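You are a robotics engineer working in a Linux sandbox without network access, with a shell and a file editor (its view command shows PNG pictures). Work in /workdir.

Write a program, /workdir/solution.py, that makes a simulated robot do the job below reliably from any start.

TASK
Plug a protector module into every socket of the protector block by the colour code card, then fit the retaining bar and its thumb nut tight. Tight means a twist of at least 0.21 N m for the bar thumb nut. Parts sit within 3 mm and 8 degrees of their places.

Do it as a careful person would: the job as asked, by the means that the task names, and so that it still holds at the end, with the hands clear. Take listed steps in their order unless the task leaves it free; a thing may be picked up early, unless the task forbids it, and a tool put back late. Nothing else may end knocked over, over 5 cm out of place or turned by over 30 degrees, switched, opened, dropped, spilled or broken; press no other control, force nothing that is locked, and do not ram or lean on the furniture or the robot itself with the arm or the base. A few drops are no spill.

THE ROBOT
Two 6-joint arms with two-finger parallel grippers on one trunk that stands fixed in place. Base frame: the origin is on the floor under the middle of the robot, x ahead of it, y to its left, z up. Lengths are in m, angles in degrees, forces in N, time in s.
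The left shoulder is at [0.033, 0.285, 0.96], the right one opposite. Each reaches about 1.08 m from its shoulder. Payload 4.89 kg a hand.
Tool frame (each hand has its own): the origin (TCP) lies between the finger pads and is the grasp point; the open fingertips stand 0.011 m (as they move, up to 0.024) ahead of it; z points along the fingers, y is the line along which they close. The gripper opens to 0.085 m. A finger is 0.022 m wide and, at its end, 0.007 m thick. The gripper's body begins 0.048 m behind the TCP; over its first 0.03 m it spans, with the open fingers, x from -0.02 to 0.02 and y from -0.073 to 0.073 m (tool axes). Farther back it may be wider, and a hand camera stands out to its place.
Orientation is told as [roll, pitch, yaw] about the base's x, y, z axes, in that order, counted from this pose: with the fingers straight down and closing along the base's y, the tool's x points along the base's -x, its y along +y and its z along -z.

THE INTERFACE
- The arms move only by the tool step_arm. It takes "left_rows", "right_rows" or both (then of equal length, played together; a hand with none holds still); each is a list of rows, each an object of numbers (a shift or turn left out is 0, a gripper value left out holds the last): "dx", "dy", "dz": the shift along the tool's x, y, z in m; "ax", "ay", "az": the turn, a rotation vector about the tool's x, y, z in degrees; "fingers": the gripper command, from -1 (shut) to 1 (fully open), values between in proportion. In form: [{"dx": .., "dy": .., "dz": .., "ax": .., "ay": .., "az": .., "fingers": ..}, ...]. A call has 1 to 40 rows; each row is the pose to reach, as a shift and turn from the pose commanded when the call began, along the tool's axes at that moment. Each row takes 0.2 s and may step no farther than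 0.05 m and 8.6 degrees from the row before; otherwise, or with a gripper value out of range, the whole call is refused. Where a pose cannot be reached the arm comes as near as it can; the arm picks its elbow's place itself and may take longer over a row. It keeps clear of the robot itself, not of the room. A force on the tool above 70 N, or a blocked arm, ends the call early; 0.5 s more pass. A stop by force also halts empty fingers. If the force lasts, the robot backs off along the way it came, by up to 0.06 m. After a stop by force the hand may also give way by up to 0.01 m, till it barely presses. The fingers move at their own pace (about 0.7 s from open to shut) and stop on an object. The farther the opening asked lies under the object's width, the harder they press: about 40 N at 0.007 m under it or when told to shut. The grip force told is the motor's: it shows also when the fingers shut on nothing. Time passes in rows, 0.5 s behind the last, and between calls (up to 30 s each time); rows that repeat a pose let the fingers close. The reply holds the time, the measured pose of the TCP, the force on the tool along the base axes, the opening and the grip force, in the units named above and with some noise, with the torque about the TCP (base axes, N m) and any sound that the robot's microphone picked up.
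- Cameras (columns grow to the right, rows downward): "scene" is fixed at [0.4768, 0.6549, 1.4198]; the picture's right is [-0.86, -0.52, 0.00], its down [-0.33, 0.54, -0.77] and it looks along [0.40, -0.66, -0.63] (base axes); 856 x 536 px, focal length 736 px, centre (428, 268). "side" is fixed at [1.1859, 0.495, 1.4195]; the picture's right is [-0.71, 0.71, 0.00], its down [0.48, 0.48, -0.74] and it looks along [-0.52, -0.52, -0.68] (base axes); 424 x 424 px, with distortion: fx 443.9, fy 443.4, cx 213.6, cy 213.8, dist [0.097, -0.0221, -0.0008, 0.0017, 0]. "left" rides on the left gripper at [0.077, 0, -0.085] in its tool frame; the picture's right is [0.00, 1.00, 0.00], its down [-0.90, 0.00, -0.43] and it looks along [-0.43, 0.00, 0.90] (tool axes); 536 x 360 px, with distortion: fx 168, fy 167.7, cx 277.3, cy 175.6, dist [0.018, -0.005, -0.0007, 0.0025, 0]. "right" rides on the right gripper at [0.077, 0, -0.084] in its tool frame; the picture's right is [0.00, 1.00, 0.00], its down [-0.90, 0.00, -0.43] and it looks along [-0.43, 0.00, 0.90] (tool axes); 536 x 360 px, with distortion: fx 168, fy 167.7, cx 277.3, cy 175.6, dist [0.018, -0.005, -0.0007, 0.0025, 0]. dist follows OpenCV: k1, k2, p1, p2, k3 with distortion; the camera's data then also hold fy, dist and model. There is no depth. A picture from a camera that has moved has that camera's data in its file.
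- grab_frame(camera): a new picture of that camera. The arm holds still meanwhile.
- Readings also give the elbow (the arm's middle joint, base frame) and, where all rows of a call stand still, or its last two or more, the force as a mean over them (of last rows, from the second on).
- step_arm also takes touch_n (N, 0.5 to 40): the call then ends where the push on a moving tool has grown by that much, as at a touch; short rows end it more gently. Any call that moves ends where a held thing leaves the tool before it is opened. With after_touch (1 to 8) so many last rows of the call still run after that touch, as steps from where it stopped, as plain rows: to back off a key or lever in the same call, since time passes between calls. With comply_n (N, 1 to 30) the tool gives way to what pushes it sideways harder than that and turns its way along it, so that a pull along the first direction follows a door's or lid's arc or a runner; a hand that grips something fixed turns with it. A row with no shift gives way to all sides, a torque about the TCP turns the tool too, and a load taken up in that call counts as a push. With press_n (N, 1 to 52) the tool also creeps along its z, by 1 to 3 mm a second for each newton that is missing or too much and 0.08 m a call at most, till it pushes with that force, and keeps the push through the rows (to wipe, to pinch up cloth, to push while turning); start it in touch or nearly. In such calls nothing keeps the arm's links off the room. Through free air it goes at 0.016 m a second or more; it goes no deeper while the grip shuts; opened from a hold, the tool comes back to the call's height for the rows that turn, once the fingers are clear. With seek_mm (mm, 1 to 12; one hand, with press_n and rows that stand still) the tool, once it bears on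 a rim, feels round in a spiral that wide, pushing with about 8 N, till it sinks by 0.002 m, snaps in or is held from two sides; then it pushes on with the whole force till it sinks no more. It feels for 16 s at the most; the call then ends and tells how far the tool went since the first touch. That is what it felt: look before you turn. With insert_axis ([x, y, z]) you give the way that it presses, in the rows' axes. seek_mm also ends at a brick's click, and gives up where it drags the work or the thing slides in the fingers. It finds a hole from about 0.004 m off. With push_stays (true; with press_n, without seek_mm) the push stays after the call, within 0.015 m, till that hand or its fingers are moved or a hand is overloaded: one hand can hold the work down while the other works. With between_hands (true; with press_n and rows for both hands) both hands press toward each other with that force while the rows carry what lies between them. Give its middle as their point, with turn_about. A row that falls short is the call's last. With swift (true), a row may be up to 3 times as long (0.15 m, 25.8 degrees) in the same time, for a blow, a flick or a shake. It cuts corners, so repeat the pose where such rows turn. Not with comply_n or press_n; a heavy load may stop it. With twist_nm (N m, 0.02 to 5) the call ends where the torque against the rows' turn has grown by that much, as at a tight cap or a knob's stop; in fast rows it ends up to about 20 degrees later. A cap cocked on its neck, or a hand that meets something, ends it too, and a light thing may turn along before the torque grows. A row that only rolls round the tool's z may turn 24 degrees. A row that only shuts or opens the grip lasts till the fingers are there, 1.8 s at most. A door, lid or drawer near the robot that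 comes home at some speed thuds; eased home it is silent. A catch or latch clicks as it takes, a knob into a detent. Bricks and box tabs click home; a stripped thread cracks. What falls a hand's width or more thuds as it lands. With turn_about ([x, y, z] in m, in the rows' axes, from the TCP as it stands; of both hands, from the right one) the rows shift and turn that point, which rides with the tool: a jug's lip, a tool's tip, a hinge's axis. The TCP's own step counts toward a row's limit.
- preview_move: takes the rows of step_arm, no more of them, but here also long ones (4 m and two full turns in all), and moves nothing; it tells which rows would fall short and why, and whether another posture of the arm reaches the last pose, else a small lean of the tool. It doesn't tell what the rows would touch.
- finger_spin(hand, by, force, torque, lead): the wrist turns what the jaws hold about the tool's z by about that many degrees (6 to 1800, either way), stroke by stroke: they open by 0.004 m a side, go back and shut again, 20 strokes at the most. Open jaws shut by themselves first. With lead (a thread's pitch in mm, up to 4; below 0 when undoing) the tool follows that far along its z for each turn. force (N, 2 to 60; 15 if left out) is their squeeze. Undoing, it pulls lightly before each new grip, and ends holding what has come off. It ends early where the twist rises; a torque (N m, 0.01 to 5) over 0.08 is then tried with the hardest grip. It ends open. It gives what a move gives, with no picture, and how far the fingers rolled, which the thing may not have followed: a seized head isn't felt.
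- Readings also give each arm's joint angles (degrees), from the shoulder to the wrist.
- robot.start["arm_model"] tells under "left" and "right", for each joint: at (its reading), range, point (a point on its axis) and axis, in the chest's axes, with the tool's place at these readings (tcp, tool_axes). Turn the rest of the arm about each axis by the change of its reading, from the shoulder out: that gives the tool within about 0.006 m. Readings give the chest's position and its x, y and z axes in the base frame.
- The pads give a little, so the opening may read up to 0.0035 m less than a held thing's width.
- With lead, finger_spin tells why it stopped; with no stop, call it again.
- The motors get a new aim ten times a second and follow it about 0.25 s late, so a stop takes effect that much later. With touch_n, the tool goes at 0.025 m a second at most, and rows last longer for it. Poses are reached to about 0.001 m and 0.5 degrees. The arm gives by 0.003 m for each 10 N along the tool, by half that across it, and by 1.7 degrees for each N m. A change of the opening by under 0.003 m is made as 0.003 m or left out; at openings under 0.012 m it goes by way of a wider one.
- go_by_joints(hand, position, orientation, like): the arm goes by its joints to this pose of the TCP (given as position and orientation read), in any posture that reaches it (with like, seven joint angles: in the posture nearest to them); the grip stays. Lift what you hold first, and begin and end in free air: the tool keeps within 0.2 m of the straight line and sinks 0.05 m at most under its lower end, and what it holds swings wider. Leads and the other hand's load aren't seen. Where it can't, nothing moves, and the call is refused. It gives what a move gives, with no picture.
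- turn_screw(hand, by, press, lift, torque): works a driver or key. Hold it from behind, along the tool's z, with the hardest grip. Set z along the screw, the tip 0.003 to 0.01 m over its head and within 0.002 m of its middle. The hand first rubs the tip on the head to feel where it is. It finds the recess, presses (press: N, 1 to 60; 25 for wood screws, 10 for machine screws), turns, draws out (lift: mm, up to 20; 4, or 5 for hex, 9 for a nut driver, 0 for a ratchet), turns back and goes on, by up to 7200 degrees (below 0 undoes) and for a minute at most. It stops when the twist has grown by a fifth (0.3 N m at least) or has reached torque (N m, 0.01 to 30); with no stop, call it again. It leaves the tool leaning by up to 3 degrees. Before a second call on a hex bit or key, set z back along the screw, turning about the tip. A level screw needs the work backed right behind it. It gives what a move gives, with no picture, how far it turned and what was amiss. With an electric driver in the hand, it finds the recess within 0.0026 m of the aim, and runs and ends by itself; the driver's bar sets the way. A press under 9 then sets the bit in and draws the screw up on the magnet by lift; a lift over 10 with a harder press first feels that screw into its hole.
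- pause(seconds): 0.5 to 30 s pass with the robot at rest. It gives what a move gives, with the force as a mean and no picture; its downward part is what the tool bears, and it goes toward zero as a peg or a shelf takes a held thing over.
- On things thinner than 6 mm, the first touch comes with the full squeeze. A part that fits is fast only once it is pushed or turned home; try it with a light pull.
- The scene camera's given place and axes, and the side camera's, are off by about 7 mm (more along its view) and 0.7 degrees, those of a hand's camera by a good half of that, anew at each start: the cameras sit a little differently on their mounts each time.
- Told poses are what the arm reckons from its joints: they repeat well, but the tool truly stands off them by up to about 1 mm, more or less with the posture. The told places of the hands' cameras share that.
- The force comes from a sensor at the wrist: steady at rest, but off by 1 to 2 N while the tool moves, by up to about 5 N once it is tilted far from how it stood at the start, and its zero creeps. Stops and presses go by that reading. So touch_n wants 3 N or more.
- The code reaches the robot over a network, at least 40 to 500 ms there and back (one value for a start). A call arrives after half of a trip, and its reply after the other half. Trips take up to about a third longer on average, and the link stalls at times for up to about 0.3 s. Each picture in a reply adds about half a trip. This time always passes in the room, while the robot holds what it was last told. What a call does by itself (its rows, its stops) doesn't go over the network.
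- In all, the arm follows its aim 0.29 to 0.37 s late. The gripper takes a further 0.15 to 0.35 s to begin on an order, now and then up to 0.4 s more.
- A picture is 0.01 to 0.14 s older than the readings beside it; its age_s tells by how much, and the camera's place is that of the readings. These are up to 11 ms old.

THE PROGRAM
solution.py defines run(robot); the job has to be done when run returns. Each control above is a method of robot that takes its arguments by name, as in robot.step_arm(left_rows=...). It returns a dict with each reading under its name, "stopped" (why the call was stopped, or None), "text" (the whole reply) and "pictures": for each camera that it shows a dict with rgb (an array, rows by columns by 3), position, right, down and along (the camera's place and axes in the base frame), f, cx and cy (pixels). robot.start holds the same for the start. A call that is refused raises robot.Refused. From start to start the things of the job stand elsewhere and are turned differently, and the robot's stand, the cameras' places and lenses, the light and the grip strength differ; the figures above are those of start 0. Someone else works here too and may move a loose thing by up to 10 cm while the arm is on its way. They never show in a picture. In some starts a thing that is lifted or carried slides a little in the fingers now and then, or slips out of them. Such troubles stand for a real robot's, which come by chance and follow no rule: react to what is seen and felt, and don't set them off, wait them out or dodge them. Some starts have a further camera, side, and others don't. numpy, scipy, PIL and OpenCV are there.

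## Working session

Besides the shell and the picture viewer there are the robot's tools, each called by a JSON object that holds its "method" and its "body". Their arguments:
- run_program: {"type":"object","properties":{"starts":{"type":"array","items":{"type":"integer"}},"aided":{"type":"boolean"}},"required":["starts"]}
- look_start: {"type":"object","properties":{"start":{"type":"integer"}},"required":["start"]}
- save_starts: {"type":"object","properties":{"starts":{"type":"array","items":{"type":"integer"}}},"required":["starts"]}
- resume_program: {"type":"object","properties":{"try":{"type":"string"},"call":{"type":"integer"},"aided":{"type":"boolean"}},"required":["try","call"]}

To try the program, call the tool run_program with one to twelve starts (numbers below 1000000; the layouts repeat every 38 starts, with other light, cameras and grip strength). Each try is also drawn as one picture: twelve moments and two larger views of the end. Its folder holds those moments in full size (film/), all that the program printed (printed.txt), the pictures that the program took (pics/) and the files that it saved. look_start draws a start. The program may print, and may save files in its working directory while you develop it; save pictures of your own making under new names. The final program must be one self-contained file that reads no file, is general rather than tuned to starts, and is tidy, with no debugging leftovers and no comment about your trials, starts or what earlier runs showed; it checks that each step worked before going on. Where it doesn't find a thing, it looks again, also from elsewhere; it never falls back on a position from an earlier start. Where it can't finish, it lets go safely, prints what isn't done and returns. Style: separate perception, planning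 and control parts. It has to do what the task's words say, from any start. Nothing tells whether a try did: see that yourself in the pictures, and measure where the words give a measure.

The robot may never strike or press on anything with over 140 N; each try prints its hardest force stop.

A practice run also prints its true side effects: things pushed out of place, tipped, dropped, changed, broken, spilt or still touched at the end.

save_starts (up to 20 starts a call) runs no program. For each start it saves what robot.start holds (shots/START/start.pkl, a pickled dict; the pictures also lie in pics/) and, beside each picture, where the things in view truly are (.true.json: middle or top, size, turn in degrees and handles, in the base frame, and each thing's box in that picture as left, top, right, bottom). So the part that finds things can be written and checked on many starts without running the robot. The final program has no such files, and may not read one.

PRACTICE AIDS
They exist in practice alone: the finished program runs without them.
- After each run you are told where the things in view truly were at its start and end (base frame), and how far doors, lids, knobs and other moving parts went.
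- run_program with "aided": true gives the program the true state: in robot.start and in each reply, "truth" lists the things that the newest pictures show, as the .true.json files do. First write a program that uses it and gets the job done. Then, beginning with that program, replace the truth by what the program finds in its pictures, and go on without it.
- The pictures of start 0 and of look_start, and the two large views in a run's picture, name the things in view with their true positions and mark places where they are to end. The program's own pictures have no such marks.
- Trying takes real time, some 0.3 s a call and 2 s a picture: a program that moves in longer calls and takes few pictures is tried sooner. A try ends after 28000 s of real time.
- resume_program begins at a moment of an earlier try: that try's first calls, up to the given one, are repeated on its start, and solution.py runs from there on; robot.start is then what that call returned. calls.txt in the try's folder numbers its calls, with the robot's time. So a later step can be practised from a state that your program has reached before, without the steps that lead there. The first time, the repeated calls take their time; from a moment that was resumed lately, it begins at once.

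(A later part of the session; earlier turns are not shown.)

{"method": "run_program", "body": {"starts": [82,100,109,25,11,15,17,22,29,31,34,35], "aided": true}}

```text
start 82: the program ran to its end; ended at 1666 s after 641 calls; force stops 0; side effects: prot module on the floor; picture: runs/016_start82/film.png
truly, at the start (base frame, m): protector block middle [0.864, 0.21, 0.77], turned -84.0 degrees; retaining bar middle [1.012, -0.053, 0.753], turned -86.0 degrees; protector module middle [0.841, 0.013, 0.768], turned -90.0 degrees; protector module middle [0.883, -0.113, 0.768], turned -90.0 degrees; protector module middle [0.784, -0.006, 0.748], turned -136.0 degrees; protector module middle [0.883, -0.029, 0.768], turned -90.0 degrees; protector module middle [0.925, -0.071, 0.768], turned -90.0 degrees; protector module middle [0.794, -0.097, 0.748], turned 164.0 degrees; protector module middle [0.883, -0.071, 0.768], turned -90.0 degrees; protector module middle [0.841, -0.113, 0.768], turned -90.0 degrees; protector module middle [0.925, -0.113, 0.768], turned -90.0 degrees; protector module middle [0.944, 0.05, 0.748], turned 88.0 degrees; protector module middle [0.883, 0.013, 0.768], turned -90.0 degrees; protector module middle [0.959, -0.036, 0.748], turned 7.0 degrees; bar thumb nut middle [0.924, -0.189, 0.752], turned -139.0 degrees; module holder middle [0.883, -0.05, 0.75], turned -90.0 degrees
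truly, at the end (base frame, m): protector block middle [0.864, 0.21, 0.77], turned -84.0 degrees; retaining bar middle [1.012, -0.053, 0.753], turned -86.0 degrees; protector module middle [0.84, 0.259, 0.778], turned -84.0 degrees; protector module middle [0.854, 0.123, 0.779], turned -85.0 degrees; protector module middle [0.892, 0.127, 0.779], turned 96.0 degrees; protector module middle [0.837, 0.293, 0.779], turned -85.0 degrees; protector module middle [0.844, 0.225, 0.779], turned 96.0 degrees; protector module middle [0.882, 0.229, 0.779], turned 96.0 degrees; protector module middle [0.885, 0.195, 0.779], turned -84.0 degrees; protector module middle [0.85, 0.157, 0.779], turned -84.0 degrees; protector module middle [0.888, 0.161, 0.779], turned -84.0 degrees; protector module middle [0.588, 0.565, 0.008], turned -136.0 degrees; protector module middle [0.875, 0.296, 0.779], turned -85.0 degrees; protector module middle [0.878, 0.263, 0.779], turned 96.0 degrees; bar thumb nut middle [0.924, -0.189, 0.752], turned -139.0 degrees
truly, parts that move: connector cap slides from 0 (shut) to 2 (open) mm: 0 at the start, 0 to 0 on the way, 0 at the end

start 100: the program ran to its end; ended at 1091 s after 392 calls; force stops 0; side effects: none; picture: runs/016_start100/film.png
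truly, at the start (base frame, m): protector block middle [0.883, 0.105, 0.77], turned -90.0 degrees; retaining bar middle [1.015, -0.173, 0.753], turned -89.0 degrees; protector module middle [0.805, -0.08, 0.754], turned 94.0 degrees; protector module middle [0.89, -0.199, 0.768], turned -88.0 degrees; protector module middle [0.845, -0.117, 0.768], turned -88.0 degrees; protector module middle [0.887, -0.115, 0.768], turned -88.0 degrees; protector module middle [0.93, -0.156, 0.768], turned -88.0 degrees; protector module middle [0.796, -0.189, 0.748], turned -4.0 degrees; protector module middle [0.888, -0.157, 0.768], turned -88.0 degrees; protector module middle [0.832, -0.241, 0.748], turned 62.0 degrees; protector module middle [0.932, -0.198, 0.768], turned -88.0 degrees; protector module middle [0.927, -0.072, 0.768], turned -88.0 degrees; protector module middle [0.885, -0.073, 0.768], turned -88.0 degrees; protector module middle [0.929, -0.114, 0.768], turned -88.0 degrees; bar thumb nut middle [0.861, -0.305, 0.752], turned 46.0 degrees
truly, at the end (base frame, m): protector block middle [0.883, 0.105, 0.77], turned -90.0 degrees; retaining bar middle [0.883, 0.105, 0.788], turned -90.0 degrees; protector module middle [0.902, 0.19, 0.779], turned -90.0 degrees; protector module middle [0.864, 0.02, 0.779], turned 90.0 degrees; protector module middle [0.864, 0.054, 0.778], turned -90.0 degrees; protector module middle [0.864, 0.19, 0.779], turned -90.0 degrees; protector module middle [0.902, 0.054, 0.779], turned -90.0 degrees; protector module middle [0.864, 0.156, 0.779], turned 90.0 degrees; protector module middle [0.902, 0.088, 0.778], turned -90.0 degrees; protector module middle [0.902, 0.122, 0.779], turned -90.0 degrees; protector module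 middle [0.864, 0.122, 0.779], turned -90.0 degrees; protector module middle [0.902, 0.156, 0.779], turned -90.0 degrees; protector module middle [0.902, 0.02, 0.779], turned -90.0 degrees; protector module middle [0.864, 0.088, 0.779], turned -90.0 degrees; bar thumb nut middle [0.883, 0.105, 0.804], turned 109.0 degrees

start 109: the program ran to its end; ended at 1211 s after 434 calls; force stops 0; side effects: none; picture: runs/016_start109/film.png
truly, at the start (base frame, m): protector block middle [0.883, 0.105, 0.77], turned -90.0 degrees; retaining bar middle [1.011, -0.169, 0.753], turned -92.0 degrees; protector module middle [0.841, -0.087, 0.768], turned -90.0 degrees; protector module middle [0.883, -0.213, 0.768], turned -90.0 degrees; protector module middle [0.81, -0.124, 0.748], turned -2.0 degrees; protector module middle [0.883, -0.129, 0.768], turned -90.0 degrees; protector module middle [0.959, -0.175, 0.764], turned -123.0 degrees; protector module middle [0.806, -0.193, 0.748], turned 8.0 degrees; protector module middle [0.883, -0.171, 0.768], turned -90.0 degrees; protector module middle [0.8, -0.247, 0.748], turned 53.0 degrees; protector module middle [0.963, -0.235, 0.748], turned -12.0 degrees; protector module middle [0.957, -0.056, 0.748], turned -163.0 degrees; protector module middle [0.883, -0.087, 0.768], turned -90.0 degrees; protector module middle [0.925, -0.129, 0.768], turned -90.0 degrees; bar thumb nut middle [0.888, -0.288, 0.752], turned 143.0 degrees; module holder middle [0.883, -0.15, 0.75], turned -90.0 degrees
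truly, at the end (base frame, m): protector block middle [0.883, 0.105, 0.77], turned -90.0 degrees; retaining bar middle [0.883, 0.105, 0.788], turned -90.0 degrees; protector module middle [0.864, 0.156, 0.779], turned -90.0 degrees; protector module middle [0.864, 0.02, 0.779], turned 90.0 degrees; protector module middle [0.902, 0.122, 0.779], turned -90.0 degrees; protector module middle [0.864, 0.19, 0.779], turned -90.0 degrees; protector module middle [0.864, 0.122, 0.778], turned -90.0 degrees; protector module middle [0.902, 0.02, 0.779], turned -90.0 degrees; protector module middle [0.902, 0.088, 0.779], turned -90.0 degrees; protector module middle [0.902, 0.19, 0.779], turned -90.0 degrees; protector module middle [0.902, 0.054, 0.779], turned -90.0 degrees; protector module middle [0.902, 0.156, 0.779], turned -90.0 degrees; protector module middle [0.864, 0.054, 0.779], turned -90.0 degrees; protector module middle [0.864, 0.088, 0.779], turned -90.0 degrees; bar thumb nut middle [0.883, 0.105, 0.804], turned -171.0 degrees

start 25: the program ran to its end; ended at 832 s after 298 calls; force stops 0; side effects: none; picture: runs/016_start25/film.png
truly, at the start (base frame, m): protector block middle [0.783, 0.155, 0.77], turned -90.0 degrees; retaining bar middle [0.905, -0.1, 0.753], turned -93.0 degrees; protector module middle [0.749, -0.054, 0.768], turned -91.0 degrees; protector module middle [0.789, -0.181, 0.768], turned -91.0 degrees; protector module middle [0.749, -0.096, 0.768], turned -91.0 degrees; protector module middle [0.791, -0.097, 0.768], turned -91.0 degrees; protector module middle [0.832, -0.14, 0.768], turned -91.0 degrees; protector module middle [0.748, -0.138, 0.768], turned -91.0 degrees; protector module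 middle [0.79, -0.139, 0.768], turned -91.0 degrees; protector module middle [0.686, -0.133, 0.748], turned -132.0 degrees; protector module middle [0.831, -0.182, 0.768], turned -91.0 degrees; protector module middle [0.86, 0.003, 0.748], turned -11.0 degrees; protector module middle [0.791, -0.055, 0.768], turned -91.0 degrees; protector module middle [0.833, -0.098, 0.768], turned -91.0 degrees; bar thumb nut middle [0.762, -0.28, 0.752], turned -6.0 degrees; module holder middle [0.79, -0.118, 0.75], turned -91.0 degrees
truly, at the end (base frame, m): protector block middle [0.783, 0.155, 0.77], turned -90.0 degrees; retaining bar middle [0.783, 0.155, 0.788], turned -90.0 degrees; protector module middle [0.764, 0.206, 0.779], turned -90.0 degrees; protector module middle [0.764, 0.07, 0.779], turned -89.0 degrees; protector module middle [0.802, 0.24, 0.779], turned -90.0 degrees; protector module middle [0.764, 0.24, 0.779], turned -90.0 degrees; protector module middle [0.764, 0.172, 0.779], turned -90.0 degrees; protector module middle [0.764, 0.104, 0.778], turned -90.0 degrees; protector module middle [0.802, 0.138, 0.779], turned -90.0 degrees; protector module middle [0.803, 0.172, 0.779], turned 91.0 degrees; protector module middle [0.802, 0.104, 0.779], turned 90.0 degrees; protector module middle [0.802, 0.206, 0.779], turned -90.0 degrees; protector module middle [0.802, 0.07, 0.778], turned -90.0 degrees; protector module middle [0.764, 0.138, 0.779], turned -90.0 degrees; bar thumb nut middle [0.783, 0.155, 0.804], turned 100.0 degrees

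start 11: the program ran to its end; ended at 1041 s after 419 calls; force stops 0; side effects: none; picture: runs/016_start11/film.png
truly, at the start (base frame, m): protector block middle [0.868, 0.179, 0.77], turned -91.0 degrees; retaining bar middle [1.008, -0.176, 0.753], turned -86.0 degrees; protector module middle [0.788, 0.006, 0.748], turned 57.0 degrees; protector module middle [0.891, -0.199, 0.768], turned -89.0 degrees; protector module middle [0.848, -0.116, 0.768], turned -89.0 degrees; protector module middle [0.89, -0.115, 0.768], turned -89.0 degrees; protector module middle [0.932, -0.157, 0.768], turned -89.0 degrees; protector module middle [0.848, -0.158, 0.768], turned -89.0 degrees; protector module middle [0.89, -0.157, 0.768], turned -89.0 degrees; protector module middle [0.792, -0.204, 0.748], turned 53.0 degrees; protector module middle [0.933, -0.199, 0.768], turned -89.0 degrees; protector module middle [0.932, -0.073, 0.768], turned -89.0 degrees; protector module middle [0.892, -0.011, 0.748], turned 11.0 degrees; protector module middle [0.932, -0.115, 0.768], turned -89.0 degrees; bar thumb nut middle [0.92, -0.289, 0.752], turned -77.0 degrees; module holder middle [0.89, -0.136, 0.75], turned -89.0 degrees
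truly, at the end (base frame, m): protector block middle [0.868, 0.179, 0.77], turned -91.0 degrees; retaining bar middle [0.869, 0.179, 0.788], turned -91.0 degrees; protector module middle [0.885, 0.094, 0.779], turned 89.0 degrees; protector module middle [0.847, 0.094, 0.779], turned -91.0 degrees; protector module middle [0.85, 0.23, 0.779], turned -91.0 degrees; protector module middle [0.851, 0.264, 0.779], turned -92.0 degrees; protector module middle [0.85, 0.196, 0.779], turned 89.0 degrees; protector module middle [0.848, 0.128, 0.779], turned 88.0 degrees; protector module middle [0.887, 0.161, 0.779], turned -91.0 degrees; protector module middle [0.889, 0.263, 0.779], turned -91.0 degrees; protector module middle [0.886, 0.127, 0.779], turned -91.0 degrees; protector module middle [0.888, 0.229, 0.779], turned -91.0 degrees; protector module middle [0.887, 0.195, 0.779], turned -91.0 degrees; protector module middle [0.849, 0.162, 0.779], turned -91.0 degrees; bar thumb nut middle [0.868, 0.179, 0.804], turned -83.0 degrees

start 15: the program ran to its end; ended at 1030 s after 352 calls; force stops 0; side effects: none; picture: runs/016_start15/film.png
truly, at the start (base frame, m): protector block middle [0.833, 0.105, 0.77], turned -90.0 degrees; retaining bar middle [0.963, -0.167, 0.753], turned -95.0 degrees; protector module middle [0.791, -0.087, 0.768], turned -90.0 degrees; protector module middle [0.815, -0.25, 0.748], turned -90.0 degrees; protector module middle [0.745, -0.154, 0.748], turned -178.0 degrees; protector module middle [0.833, -0.129, 0.768], turned -90.0 degrees; protector module middle [0.875, -0.171, 0.768], turned -90.0 degrees; protector module middle [0.791, -0.171, 0.768], turned -90.0 degrees; protector module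 middle [0.833, -0.171, 0.768], turned -90.0 degrees; protector module middle [0.791, -0.213, 0.768], turned -90.0 degrees; protector module middle [0.875, -0.213, 0.768], turned -90.0 degrees; protector module middle [0.875, -0.087, 0.768], turned -90.0 degrees; protector module middle [0.825, -0.044, 0.748], turned 98.0 degrees; protector module middle [0.875, -0.129, 0.768], turned -90.0 degrees; bar thumb nut middle [0.786, -0.303, 0.752], turned 2.0 degrees
truly, at the end (base frame, m): protector block middle [0.833, 0.105, 0.77], turned -90.0 degrees; retaining bar middle [0.833, 0.105, 0.788], turned -90.0 degrees; protector module middle [0.814, 0.156, 0.779], turned -90.0 degrees; protector module middle [0.814, 0.02, 0.779], turned 90.0 degrees; protector module middle [0.852, 0.19, 0.779], turned -90.0 degrees; protector module middle [0.814, 0.19, 0.779], turned -90.0 degrees; protector module middle [0.814, 0.122, 0.779], turned -90.0 degrees; protector module middle [0.852, 0.02, 0.779], turned 90.0 degrees; protector module middle [0.852, 0.088, 0.779], turned -90.0 degrees; protector module middle [0.814, 0.054, 0.779], turned -90.0 degrees; protector module middle [0.852, 0.054, 0.779], turned -90.0 degrees; protector module middle [0.852, 0.156, 0.779], turned -90.0 degrees; protector module middle [0.852, 0.122, 0.779], turned 90.0 degrees; protector module middle [0.814, 0.088, 0.779], turned -90.0 degrees; bar thumb nut middle [0.833, 0.105, 0.804], turned 56.0 degrees

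start 17: the program ran to its end; ended at 986 s after 369 calls; force stops 0; side effects: none; picture: runs/016_start17/film.png
truly, at the start (base frame, m): protector block middle [0.883, 0.105, 0.77], turned -90.0 degrees; retaining bar middle [1.007, -0.161, 0.753], turned -91.0 degrees; protector module middle [0.789, -0.022, 0.748], turned 153.0 degrees; protector module middle [0.883, -0.213, 0.768], turned -90.0 degrees; protector module middle [0.841, -0.129, 0.768], turned -90.0 degrees; protector module middle [0.883, -0.129, 0.768], turned -90.0 degrees; protector module middle [0.925, -0.171, 0.768], turned -90.0 degrees; protector module middle [0.801, -0.162, 0.748], turned -26.0 degrees; protector module middle [0.883, -0.171, 0.768], turned -90.0 degrees; protector module middle [0.841, -0.213, 0.768], turned -90.0 degrees; protector module middle [0.925, -0.213, 0.768], turned -90.0 degrees; protector module middle [0.94, -0.045, 0.748], turned -121.0 degrees; protector module middle [0.883, -0.087, 0.768], turned -90.0 degrees; protector module middle [0.925, -0.129, 0.768], turned -90.0 degrees; bar thumb nut middle [0.875, -0.29, 0.752], turned -70.0 degrees
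truly, at the end (base frame, m): protector block middle [0.883, 0.105, 0.77], turned -90.0 degrees; retaining bar middle [0.883, 0.104, 0.788], turned -90.0 degrees; protector module middle [0.902, 0.19, 0.779], turned -90.0 degrees; protector module middle [0.864, 0.02, 0.779], turned -90.0 degrees; protector module middle [0.864, 0.156, 0.779], turned -90.0 degrees; protector module middle [0.864, 0.19, 0.778], turned -90.0 degrees; protector module middle [0.902, 0.054, 0.778], turned -90.0 degrees; protector module middle [0.902, 0.122, 0.779], turned -90.0 degrees; protector module middle [0.902, 0.088, 0.779], turned -90.0 degrees; protector module middle [0.864, 0.054, 0.779], turned -90.0 degrees; protector module middle [0.864, 0.122, 0.779], turned -90.0 degrees; protector module middle [0.902, 0.156, 0.779], turned -90.0 degrees; protector module middle [0.902, 0.02, 0.778], turned -90.0 degrees; protector module middle [0.864, 0.088, 0.779], turned -90.0 degrees; bar thumb nut middle [0.883, 0.105, 0.804], turned -29.0 degrees

start 22: the program ran to its end; ended at 1152 s after 377 calls; force stops 0; side effects: none; picture: runs/016_start22/film.png
truly, at the start (base frame, m): protector block middle [0.733, 0.055, 0.77], turned -90.0 degrees; retaining bar middle [0.863, -0.206, 0.753], turned -96.0 degrees; protector module middle [0.633, -0.077, 0.748], turned -52.0 degrees; protector module middle [0.733, -0.263, 0.768], turned -90.0 degrees; protector module middle [0.691, -0.179, 0.768], turned -90.0 degrees; protector module middle [0.733, -0.179, 0.768], turned -90.0 degrees; protector module middle [0.775, -0.221, 0.768], turned -90.0 degrees; protector module middle [0.653, -0.209, 0.748], turned 170.0 degrees; protector module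 middle [0.733, -0.221, 0.768], turned -90.0 degrees; protector module middle [0.64, -0.285, 0.748], turned -142.0 degrees; protector module middle [0.775, -0.263, 0.768], turned -90.0 degrees; protector module middle [0.794, -0.1, 0.748], turned -87.0 degrees; protector module middle [0.71, -0.095, 0.748], turned 120.0 degrees; protector module middle [0.775, -0.179, 0.768], turned -90.0 degrees; bar thumb nut middle [0.732, -0.322, 0.752], turned 116.0 degrees; module holder middle [0.733, -0.2, 0.75], turned -90.0 degrees
truly, at the end (base frame, m): protector block middle [0.733, 0.055, 0.77], turned -90.0 degrees; retaining bar middle [0.733, 0.056, 0.788], turned -90.0 degrees; protector module middle [0.714, 0.106, 0.778], turned -90.0 degrees; protector module middle [0.714, -0.03, 0.779], turned -90.0 degrees; protector module middle [0.714, 0.004, 0.779], turned -90.0 degrees; protector module middle [0.752, 0.038, 0.779], turned -90.0 degrees; protector module middle [0.714, 0.072, 0.779], turned 90.0 degrees; protector module middle [0.752, -0.031, 0.779], turned 90.0 degrees; protector module middle [0.714, 0.14, 0.779], turned -90.0 degrees; protector module middle [0.752, 0.14, 0.779], turned -90.0 degrees; protector module middle [0.752, 0.004, 0.779], turned -90.0 degrees; protector module middle [0.714, 0.038, 0.779], turned -90.0 degrees; protector module middle [0.752, 0.072, 0.779], turned 90.0 degrees; protector module middle [0.752, 0.106, 0.779], turned -90.0 degrees; bar thumb nut middle [0.733, 0.055, 0.804], turned 81.0 degrees; module holder middle [0.733, -0.2, 0.75], turned -90.0 degrees

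start 29: the program ran to its end; ended at 1025 s after 342 calls; force stops 0; side effects: none; picture: runs/016_start29/film.png
truly, at the start (base frame, m): protector block middle [0.733, 0.255, 0.77], turned -90.0 degrees; retaining bar middle [0.854, -0.027, 0.753], turned -88.0 degrees; protector module middle [0.665, 0.101, 0.748], turned 134.0 degrees; protector module middle [0.733, -0.063, 0.768], turned -90.0 degrees; protector module middle [0.648, 0.005, 0.748], turned 21.0 degrees; protector module middle [0.733, 0.021, 0.768], turned -90.0 degrees; protector module middle [0.814, -0.039, 0.748], turned 16.0 degrees; protector module middle [0.691, -0.021, 0.768], turned -90.0 degrees; protector module middle [0.733, -0.021, 0.768], turned -90.0 degrees; protector module middle [0.633, -0.072, 0.748], turned -100.0 degrees; protector module middle [0.775, -0.063, 0.768], turned -90.0 degrees; protector module middle [0.775, 0.063, 0.768], turned -90.0 degrees; protector module middle [0.735, 0.103, 0.748], turned 96.0 degrees; protector module middle [0.775, 0.021, 0.768], turned -90.0 degrees; bar thumb nut middle [0.751, -0.12, 0.752], turned -104.0 degrees; colour code card middle [0.856, 0.265, 0.79], turned -90.0 degrees
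truly, at the end (base frame, m): protector block middle [0.733, 0.255, 0.77], turned -90.0 degrees; retaining bar middle [0.733, 0.255, 0.788], turned -90.0 degrees; protector module middle [0.752, 0.17, 0.779], turned 90.0 degrees; protector module middle [0.714, 0.17, 0.779], turned -91.0 degrees; protector module middle [0.752, 0.34, 0.778], turned 90.0 degrees; protector module middle [0.714, 0.34, 0.778], turned -90.0 degrees; protector module middle [0.714, 0.272, 0.779], turned 90.0 degrees; protector module middle [0.714, 0.306, 0.779], turned -90.0 degrees; protector module middle [0.752, 0.238, 0.779], turned -90.0 degrees; protector module middle [0.714, 0.204, 0.779], turned 90.0 degrees; protector module middle [0.752, 0.204, 0.779], turned -90.0 degrees; protector module middle [0.752, 0.306, 0.779], turned -90.0 degrees; protector module middle [0.752, 0.272, 0.779], turned 90.0 degrees; protector module middle [0.714, 0.238, 0.779], turned 90.0 degrees; bar thumb nut middle [0.733, 0.255, 0.804], turned -150.0 degrees

start 31: the program ran to its end; ended at 1013 s after 365 calls; force stops 0; side effects: none; picture: runs/016_start31/film.png
truly, at the start (base frame, m): protector block middle [0.883, 0.155, 0.77], turned -90.0 degrees; retaining bar middle [1.007, -0.124, 0.753], turned -91.0 degrees; protector module middle [0.851, -0.002, 0.748], turned 84.0 degrees; protector module middle [0.883, -0.163, 0.768], turned -90.0 degrees; protector module middle [0.841, -0.079, 0.768], turned -90.0 degrees; protector module middle [0.883, -0.079, 0.768], turned -90.0 degrees; protector module middle [0.925, -0.121, 0.768], turned -90.0 degrees; protector module middle [0.841, -0.121, 0.768], turned -90.0 degrees; protector module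 middle [0.883, -0.121, 0.768], turned -90.0 degrees; protector module middle [0.797, -0.205, 0.75], turned 109.0 degrees; protector module middle [0.961, -0.155, 0.748], turned 4.0 degrees; protector module middle [0.925, -0.037, 0.768], turned -90.0 degrees; protector module middle [0.883, -0.037, 0.768], turned -90.0 degrees; protector module middle [0.925, -0.079, 0.768], turned -90.0 degrees; bar thumb nut middle [0.853, -0.247, 0.752], turned -27.0 degrees; module holder middle [0.883, -0.1, 0.75], turned -90.0 degrees
truly, at the end (base frame, m): protector block middle [0.883, 0.155, 0.77], turned -90.0 degrees; retaining bar middle [0.883, 0.155, 0.788], turned -90.0 degrees; protector module middle [0.902, 0.07, 0.779], turned -90.0 degrees; protector module middle [0.864, 0.07, 0.779], turned -90.0 degrees; protector module middle [0.864, 0.206, 0.778], turned -90.0 degrees; protector module middle [0.864, 0.24, 0.779], turned -90.0 degrees; protector module middle [0.902, 0.104, 0.779], turned -90.0 degrees; protector module middle [0.864, 0.104, 0.779], turned -90.0 degrees; protector module middle [0.902, 0.138, 0.779], turned -90.0 degrees; protector module middle [0.902, 0.172, 0.779], turned -90.0 degrees; protector module middle [0.864, 0.172, 0.779], turned 90.0 degrees; protector module middle [0.902, 0.205, 0.779], turned -90.0 degrees; protector module middle [0.902, 0.24, 0.778], turned -90.0 degrees; protector module middle [0.864, 0.138, 0.779], turned -90.0 degrees; bar thumb nut middle [0.883, 0.155, 0.804], turned 16.0 degrees

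start 34: the program ran to its end; ended at 1053 s after 392 calls; force stops 0; side effects: none; picture: runs/016_start34/film.png
truly, at the start (base frame, m): protector block middle [0.883, 0.105, 0.77], turned -90.0 degrees; retaining bar middle [1.011, -0.165, 0.753], turned -85.0 degrees; protector module middle [0.841, -0.105, 0.768], turned -89.0 degrees; protector module middle [0.886, -0.23, 0.768], turned -89.0 degrees; protector module middle [0.789, -0.11, 0.748], turned -173.0 degrees; protector module middle [0.884, -0.146, 0.768], turned -89.0 degrees; protector module middle [0.927, -0.187, 0.768], turned -89.0 degrees; protector module middle [0.843, -0.189, 0.768], turned -89.0 degrees; protector module middle [0.885, -0.188, 0.768], turned -89.0 degrees; protector module middle [0.803, -0.209, 0.748], turned -12.0 degrees; protector module middle [0.928, -0.229, 0.768], turned -89.0 degrees; protector module middle [0.925, -0.103, 0.768], turned -89.0 degrees; protector module middle [0.883, -0.104, 0.768], turned -89.0 degrees; protector module middle [0.926, -0.145, 0.768], turned -89.0 degrees; bar thumb nut middle [0.863, -0.313, 0.752], turned 103.0 degrees
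truly, at the end (base frame, m): protector block middle [0.869, 0.179, 0.77], turned -91.0 degrees; retaining bar middle [0.869, 0.18, 0.788], turned -91.0 degrees; protector module middle [0.852, 0.231, 0.779], turned -91.0 degrees; protector module middle [0.848, 0.095, 0.779], turned 89.0 degrees; protector module middle [0.89, 0.264, 0.779], turned -91.0 degrees; protector module middle [0.852, 0.264, 0.778], turned -91.0 degrees; protector module middle [0.851, 0.197, 0.779], turned 88.0 degrees; protector module middle [0.849, 0.129, 0.779], turned -92.0 degrees; protector module middle [0.888, 0.162, 0.779], turned -92.0 degrees; protector module middle [0.889, 0.196, 0.778], turned 89.0 degrees; protector module middle [0.887, 0.128, 0.779], turned -91.0 degrees; protector module middle [0.89, 0.229, 0.779], turned -91.0 degrees; protector module middle [0.886, 0.094, 0.779], turned -92.0 degrees; protector module middle [0.85, 0.163, 0.779], turned -91.0 degrees; bar thumb nut middle [0.869, 0.179, 0.804], turned 148.0 degrees

start 35: the program ran to its end; ended at 1351 s after 475 calls; force stops 0; side effects: prot bar on the floor; picture: runs/016_start35/film.png
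truly, at the start (base frame, m): protector block middle [0.883, 0.205, 0.77], turned -90.0 degrees; retaining bar middle [0.984, -0.093, 0.753], turned -88.0 degrees; protector module middle [0.817, 0.054, 0.748], turned -110.0 degrees; protector module middle [0.878, -0.148, 0.748], turned -93.0 degrees; protector module middle [0.808, -0.029, 0.748], turned -2.0 degrees; protector module middle [0.883, -0.029, 0.768], turned -90.0 degrees; protector module middle [0.925, -0.071, 0.768], turned -90.0 degrees; protector module middle [0.792, -0.099, 0.748], turned 167.0 degrees; protector module middle [0.883, -0.071, 0.768], turned -90.0 degrees; protector module middle [0.841, -0.113, 0.768], turned -90.0 degrees; protector module middle [0.925, -0.113, 0.768], turned -90.0 degrees; protector module middle [0.925, 0.013, 0.768], turned -90.0 degrees; protector module middle [0.883, 0.013, 0.768], turned -90.0 degrees; protector module middle [0.925, -0.029, 0.768], turned -90.0 degrees; bar thumb nut middle [0.863, -0.194, 0.752], turned -78.0 degrees; module holder middle [0.883, -0.05, 0.75], turned -90.0 degrees
truly, at the end (base frame, m): protector block middle [0.886, 0.375, 0.77], turned -98.0 degrees; retaining bar middle [0.655, -0.134, 0.003], turned 128.0 degrees; protector module middle [0.893, 0.288, 0.779], turned 81.0 degrees; protector module middle [0.913, 0.422, 0.779], turned 82.0 degrees; protector module middle [0.908, 0.389, 0.779], turned 82.0 degrees; protector module middle [0.88, 0.461, 0.778], turned -98.0 degrees; protector module middle [0.87, 0.394, 0.778], turned 81.0 degrees; protector module middle [0.917, 0.456, 0.779], turned 81.0 degrees; protector module middle [0.902, 0.355, 0.779], turned -99.0 degrees; protector module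 middle [0.86, 0.327, 0.779], turned -99.0 degrees; protector module middle [0.898, 0.322, 0.779], turned -98.0 degrees; protector module middle [0.865, 0.36, 0.778], turned -99.0 degrees; protector module middle [0.875, 0.428, 0.778], turned -98.0 degrees; protector module middle [0.855, 0.293, 0.778], turned -99.0 degrees; bar thumb nut middle [0.863, -0.194, 0.752], turned -78.0 degrees
```

```bash
cd /workdir; grep -E "Trying|shove|Done|Not done|Error" runs/016_*/out.txt | cut -c10-200; grep -n -B14 -A6 "slipped" runs/016_start82/out.txt | cut -c1-220 | head -60;  grep -n -B14 -A4 "slipped" runs/016_start35/out.txt | cut -c1-220 | head -50
```

```text
start100/out.txt:   #323 t769 shove retaining bar right [-56.  -1.]
start100/out.txt:Done: every socket has its module, the bar is on and the thumb nut is tight.
start109/out.txt:   #365 t895 shove retaining bar right [-46.   2.]
start109/out.txt:Done: every socket has its module, the bar is on and the thumb nut is tight.
start11/out.txt:   #314 t662 shove retaining bar right [-45.  -3.]
start11/out.txt:Trying again: the retaining bar slipped out of the right hand.
start11/out.txt:Trying again: the right hand has no room for the retaining bar.
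start11/out.txt:Done: every socket has its module, the bar is on and the thumb nut is tight.
start15/out.txt:Done: every socket has its module, the bar is on and the thumb nut is tight.
start17/out.txt:   #300 t667 shove retaining bar right [-46.   1.]
start17/out.txt:Done: every socket has its module, the bar is on and the thumb nut is tight.
start22/out.txt:Trying again: the blue module slipped out of the right hand.
start22/out.txt:   #258 t670 shove black module left [-66.   0.]
start22/out.txt:Done: every socket has its module, the bar is on and the thumb nut is tight.
start25/out.txt:Done: every socket has its module, the bar is on and the thumb nut is tight.
start29/out.txt:Done: every socket has its module, the bar is on and the thumb nut is tight.
start31/out.txt:   #292 t677 shove retaining bar right [-46.   1.]
start31/out.txt:Done: every socket has its module, the bar is on and the thumb nut is tight.
start34/out.txt:   #323 t730 shove retaining bar right [-55.  -5.]
start34/out.txt:Done: every socket has its module, the bar is on and the thumb nut is tight.
start35/out.txt:   #332 t858 shove retaining bar right [-36.  -1.]
start35/out.txt:Trying again: the module holder is not where it was.
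start35/out.txt:Trying again: the right hand did not get through (it fell short).
start35/out.txt:Trying again: the module holder is not where it was.
start35/out.txt:Trying again: the retaining bar slipped out of the right hand.
start35/out.txt:Not done: fitting the retaining bar, tightening the thumb nut (Impasse: not found or out of reach: retaining bar).
start82/out.txt:Trying again: the blue module slipped out of the right hand.
start82/out.txt:Not done: plugging in the modules, fitting the retaining bar, tightening the thumb nut (Impasse: not found or out of reach: blue module).
131-   #239 t610 confirm blue module 0.78/72 moved [-0.1  0.   0.3 -0.   0.4 -0. ] err(0.0 0.4 0.3 1.1° tilt 90)
132-   #241 t616 closed in blue module 0.6
133-   #242 t618 took blue module 1.4 err(0.0 0.4 0.3 2.1° tilt 90)
134- #243 t620 route blue module [0.93 0.05 0.79]>shelf R:edges L:handle>S2
135-   #245 t626 confirm module holder 0.84/330 moved [-0.4 -0.2  0.   0.   0.   0. ] err(0.2 0.2 0.3 -0.4° tilt 0)
136-   #247 t632 sunk blue module 0.1  (0, 0) err(-0.5 0.9 0.4 1.5° tilt 90)
137- #249 t636 route blue module [ 0.86 -0.03  0.77] R:edges L:handle>S2
138-   #252 t646 confirm module holder 0.84/354 moved [-0.2 -0.4  0.   0.   0.  -0.1] err(-0.2 0.5 0.3 -0.5° tilt 0)
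139-   #252 t646 confirm blue module 0.77/71 moved [ 0.6 -0.   1.5  0.  -1.5 -0. ] err(-1.0 0.6 0.3 0.0° tilt 90)
140-   #254 t651 closed in blue module -0.4
141-   #255 t653 took blue module -0.1 err(0.0 0.6 0.3 0.0° tilt 90)
142- #256 t655 route blue module [ 0.86 -0.03  0.81] L:handle>S2
143-   #257 rform>hand_over>travel>glide>follow>play stopped in row 11 (right hand): the held thing left the tool; the commanded pose is now the measured one {}
144-   #258 d_over>travel>glide>check_hold>grip>play None {'heard': 'thud, thud'}
145:Trying again: the blue module slipped out of the right hand.
146-   #285 t722 studied blue module 0.39/263 moved [-44.9 -30.3 214.4  59.8  20.1 -29.2] err(101.2 -47.9 14.9 -87.2° tilt 90) 1
147-   #297 t759 studied blue module 0.37/214 moved [-38.9 -43.5 109.2  60.9 -52.1  38.2] err(0.0 -5.0 13.8 -0.5° tilt 90) 3
148-   #307 t778 studied blue module 0.39/296 moved [-35.9 -31.6 222.4  62.3  -9.5 -65.5] err(109.1 -52.0 16.5 -82.8° tilt 90) 3
149-   #319 t809 studied blue module 0.37/260 moved [-45.9 -30.5 215.4  60.2  19.4 -32.5] err(101.5 -49.6 14.2 -86.0° tilt 90) 3
150-   #329 t827 studied blue module 0.43/306 moved [ -9.2 -45.5 240.2  25.1   6.9 -73.5] err(143.2 -27.3 13.4 -80.2° tilt 90) 3
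151-   #342 t867 studied blue module 0.34/391 moved [ 404.5 -203.9   76.5  -39.6 -155.4   19.1] err(198.8 118.1 -25.7 -9.1° tilt 0) 1
190- #332 t858 route retaining bar [ 0.98 -0.09  0.75] R:end+15r8>shelf L:end>block
191-   #332 t858 shove retaining bar right [-36.  -1.]
192- #347 t894 route retaining bar [ 0.98 -0.09  0.75] R:end+8>shelf L:end>block
193-   #349 t907 confirm retaining bar 0.83/95 moved [ 0.2 -0.3  0.  -0.  -0.  -0. ] err(-0.3 0.1 -1.6 -0.1° tilt 0)
194-   #352 t915 closed in retaining bar -0.5
195-   #353 t916 took retaining bar 0.9 err(-0.3 0.1 -1.6 -0.1° tilt 0)
196- #354 t919 route retaining bar [ 0.98 -0.09  0.79]>shelf L:end>block
197-   #356 t921 confirm module holder 0.10/182 moved [-0.7 -0.1  0.   0.   0.  -1.7] err(50.0 6.6 -0.3 -22.9° tilt 0)
198-Trying again: the module holder is not where it was.
199-Trying again: the right hand did not get through (it fell short).
200- #367 t938 route retaining bar [ 0.97 -0.01  0.87]>shelf L:end-12>block
201-   #369 t944 confirm module holder 0.28/180 moved [ 3.  -4.8  0.   0.   0.  11.5] 
202-Trying again: the module holder is not where it was.
203-   #380 earch>seek>view>travel>glide>follow>play stopped in row 6 (right hand): the held thing left the tool; the commanded pose is now the measured one {'heard': 'thud, thud'}
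204:Trying again: the retaining bar slipped out of the right hand.
205- #418 t1106 route None
206- #446 t1219 route None
207- #474 t1340 route None
208-Not done: fitting the retaining bar, tightening the thumb nut (Impasse: not found or out of reach: retaining bar).
```

```bash
cd /workdir/dev; python sl.py '016*start35'; python sl.py '016*start34'; cat tc.py; python tc.py '016*start35' 330 382
```

```text
/016_start35
   slide #354 t919 right retaining bar w29 [109.9   0.8  36.4] [-6.4 -0.  25.2] tilt 0 13 er>advance>perform>pick>withdraw>glide>follow>play
   MOVED #355 t921 module holder [0.883, -0.05, 0.75] -90.0 [0.833, -0.056, 0.75] -69.0 eliver>advance>perform>place>arrive>travel>glide>follow>play
   slide #355 t921 right retaining bar w29 [103.5   0.8  61.6] [-0.9  1.   1.5] tilt 13 14 ance>perform>place>arrive>travel>glide>follow>play
   MOVED #357 t924 protector block [0.883, 0.205, 0.77] -90.0 [0.888, 0.279, 0.77] -89.0 do>persist>deliver>search>seek>view>travel>glide>follow>play
   slide #357 t924 right retaining bar w28 [102.6   1.7  63. ] [-26.1  -3.   36.4] tilt 14 32 >deliver>search>seek>view>travel>glide>follow>play
   slide #359 t927 right retaining bar w28 [76.5 -1.3 99.5] [ 1.2  2.9 -2.2] tilt 32 29 >deliver>search>seek>view>travel>glide>follow>play
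   slide #360 t930 right retaining bar w29 [77.8  1.7 97.2] [ -3.4 -10.    2.7] tilt 29 31 >deliver>search>seek>view>travel>glide>follow>play
   slide #362 t933 right retaining bar w28 [ 74.4  -8.3 100. ] [-3.8  5.3  4.1] tilt 31 33 >deliver>search>seek>view>travel>glide>follow>play
   slide #364 t936 right retaining bar w28 [ 70.6  -3.  104. ] [ 11.9  -0.5 -13.1] tilt 33 24 >deliver>search>seek>view>travel>glide>follow>play
   slide #366 t938 right retaining bar w28 [82.5 -3.5 90.9] [-5.6  0.1  7.4] tilt 24 30 >deliver>search>seek>view>travel>glide>follow>play
   MOVED #370 t947 module holder [0.833, -0.057, 0.75] -69.0 [0.815, -0.072, 0.75] -58.0 do>persist>deliver>search>seek>view>travel>glide>follow>play
   slide #370 t947 right retaining bar w28 [76.9 -3.4 98.3] [-2.1  5.9  2. ] tilt 30 30 >deliver>search>seek>view>travel>glide>follow>play
   slide #372 t950 right retaining bar w28 [ 74.8   2.5 100.3] [-8.6 -0.4  7.9] tilt 30 36 >deliver>search>seek>view>travel>glide>follow>play
   slide #374 t952 right retaining bar w28 [ 66.2   2.1 108.2] [ 17.1 -10.7 -17.5] tilt 36 24 >deliver>search>seek>view>travel>glide>follow>play
   slide #376 t955 right retaining bar w29 [83.4 -8.6 90.7] [-7.8 -0.3  8.7] tilt 24 30 >deliver>search>seek>view>travel>glide>follow>play
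   MOVED #378 t960 protector block [0.888, 0.28, 0.77] -89.0 [0.886, 0.374, 0.77] -98.0 do>persist>deliver>search>seek>view>travel>glide>follow>play
   MOVED #378 t960 module holder [0.816, -0.072, 0.75] -58.0 [0.834, -0.046, 0.75] -76.0 do>persist>deliver>search>seek>view>travel>glide>follow>play
   slide #378 t960 right retaining bar w28 [75.5 -8.9 99.4] [-4.4 13.5 -2.1] tilt 30 31 >deliver>search>seek>view>travel>glide>follow>play
   MOVED #380 t965 retaining bar [0.839, 0.144, 0.807] -93.0 [0.655, -0.134, 0.004] 128.0 do>persist>deliver>search>seek>view>travel>glide>follow>play
/016_start34
   MOVED #4 t12 protector block [0.883, 0.107, 0.77] -90.0 [0.869, 0.179, 0.77] -91.0 do>persist>survey>study_block>view>travel>glide>follow>play
from lg import *
L=load(sys.argv[1]);a,b=map(int,sys.argv[2:4])
for e in L:
    if a<=e['n']<=b and e['kind']=='call':
        r=e['read'];h='left' if 'left_rows' in e['kw'] or e['kw'].get('hand')=='left' else 'right';rows=e['kw'].get(h+'_rows')
        print(e['n'],'t%.1f'%r['time'],e['where'][-38:],h[0],rows and (rows[0],round((rows[1].get('fingers',np.nan)+1)*42.5,1)),np.array(r[h+'_position'])*1e3,r[h+'_force'],'w',r[h+'_grip_width'],r[h+'_finger_force'],(r['stopped'] or '')[:50],r.get('heard',''))
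331 t857.7 >inspect>view>travel>glide>follow>play l (12, 85.0) [875.3  84.1 893.9] [-1.8, -0.2, 1.1] w 0.0853 0.0  
333 t865.3 e>travel>park>travel>glide>follow>play l (17, nan) [480.6 450.5 989.9] [-0.5, 0.0, 0.5] w 0.0853 0.1  
334 t870.1 advance>shove>travel>glide>follow>play r (19, 0.0) [1011.2 -199.   837. ] [-1.3, 0.3, 0.5] w 0.0 35.6  
335 t873.7 t>deliver>advance>shove>feel>feel>play r (13, nan) [1012.  -199.5  777.9] [-1.0, 0.6, 0.4] w 0.0 35.0  
336 t876.5 t>deliver>advance>shove>feel>feel>play r (9, nan) [ 975.7 -201.9  778.6] [-0.3, -0.1, 2.2] w 0.0 34.9  
337 t878.3 vance>shove>withdraw>glide>follow>play r (4, nan) [ 978.9 -201.9  778.4] [-1.0, 0.2, 2.5] w 0.0 34.8  
338 t880.5 vance>shove>withdraw>glide>follow>play r (6, nan) [ 979.6 -201.2  822.9] [-1.0, -0.2, -0.1] w 0.0 35.3  
339 t882.6 rch>seek>view>travel>glide>follow>play r (5, nan) [ 979.7 -201.4  887.1] [-1.2, 0.0, -0.3] w 0.0 35.6  
340 t885.6 rch>seek>view>travel>glide>follow>play r (10, 85.0) [914.8 -58.  874.5] [-0.8, -0.4, 0.6] w 0.0853 0.1  
342 t888.4 rch>seek>view>travel>glide>follow>play r (6, 85.0) [ 853.  -154.3  873.1] [-0.6, 0.6, 1.0] w 0.0853 0.0  
344 t891.1 rch>seek>view>travel>glide>follow>play r (6, 85.0) [ 933.2 -235.5  871.3] [-0.7, 0.3, 0.5] w 0.0853 0.1  
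346 t893.9 rch>seek>view>travel>glide>follow>play r (6, 85.0) [ 976.3 -147.5  879.4] [-0.8, 0.1, 0.4] w 0.0853 0.0  
348 t907.2 m>pick>arrive>travel>glide>follow>play r (8, 38.0) [ 964.3 -214.8  839.2] [-0.5, 0.1, 0.2] w 0.0385 0.1  
350 t909.5 m>pick>arrive>travel>glide>follow>play r (4, nan) [ 974.  -206.3  838.6] [-0.8, -0.2, -0.4] w 0.0385 0.0  
351 t913.2 form>pick>take>close_in>feel>feel>play r (13, nan) [ 972.9 -206.5  781. ] [-0.6, 0.8, 0.7] w 0.0385 0.1  
352 t914.8 form>pick>take>close_in>feel>feel>play r (3, nan) [ 973.  -206.4  774.1] [0.1, -0.7, 0.8] w 0.0385 0.0  
353 t916.5 er>advance>perform>pick>take>grip>play r (1, 16.0) [ 973.8 -206.2  774.5] [-0.4, 0.0, 0.5] w 0.0289 43.6  
354 t918.8 erform>pick>withdraw>glide>follow>play r (6, nan) [ 973.6 -206.3  819.1] [-0.6, -0.1, -0.6] w 0.0289 43.6  
355 t921.2 >place>arrive>travel>glide>follow>play r (7, nan) [ 842.5 -171.1  837.7] [-0.3, 0.8, 0.1] w 0.0289 44.0  
357 t924.5 rch>seek>view>travel>glide>follow>play r (7, nan) [882.4 -47.4 891.7] [-0.9, -13.1, 8.0] w 0.0283 44.2  
359 t927.4 rch>seek>view>travel>glide>follow>play r (7, nan) [ 837.8 -108.4  878.6] [0.0, 0.1, -1.0] w 0.0283 44.2  
360 t929.8 rch>seek>view>travel>glide>follow>play r (7, nan) [882.  -47.5 890.4] [-1.5, -13.1, 7.1] w 0.0289 43.8  
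362 t932.8 rch>seek>view>travel>glide>follow>play r (7, nan) [ 838.1 -108.4  880.3] [-0.8, 1.5, -0.2] w 0.0283 43.9  
364 t935.7 rch>seek>view>travel>glide>follow>play r (7, nan) [ 882.7 -202.7  885.6] [-1.0, 0.6, 0.1] w 0.0283 43.5  
366 t938.5 rch>seek>view>travel>glide>follow>play r (6, nan) [ 937.1 -117.2  886.2] [-0.8, -0.6, -0.2] w 0.0283 43.9  
368 t943.7 >place>arrive>travel>glide>follow>play r (8, nan) [ 914.  -157.4  836.8] [-0.3, 1.5, -0.2] w 0.0283 43.7  
370 t946.9 rch>seek>view>travel>glide>follow>play r (7, nan) [832.2 -50.6 886.9] [-0.2, -0.2, 0.3] w 0.0283 43.9  
372 t949.6 rch>seek>view>travel>glide>follow>play r (6, nan) [ 751.9 -130.6  885.8] [-1.2, 1.1, -0.2] w 0.0283 43.7  
374 t952.4 rch>seek>view>travel>glide>follow>play r (6, nan) [ 832.6 -209.9  886.1] [-0.8, 0.4, 0.2] w 0.0283 43.9  
376 t955.1 rch>seek>view>travel>glide>follow>play r (6, nan) [ 911.9 -130.   886. ] [-0.6, -0.2, -0.9] w 0.0289 43.8  
378 t960.3 rch>seek>view>travel>glide>follow>play r (8, nan) [833.3  55.9 889.2] [-0.8, -11.8, 6.7] w 0.0283 43.7  
380 t965.0 rch>seek>view>travel>glide>follow>play r (7, nan) [706.3 -22.7 881.9] [-0.2, 0.0, 0.2] w 0.0156 0.1 stopped in row 6 (right hand): the held thing left thud, thud
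381 t966.6 view>travel>glide>check_hold>grip>play r (1, 34.0) [706.3 -22.7 881.8] [-0.6, 0.8, 0.2] w 0.0343 0.2  
382 t969.0 rch>seek>view>travel>glide>follow>play r (7, 85.0) [832.  -49.9 873. ] [-0.8, 0.4, 0.3] w 0.0853 0.1  
```

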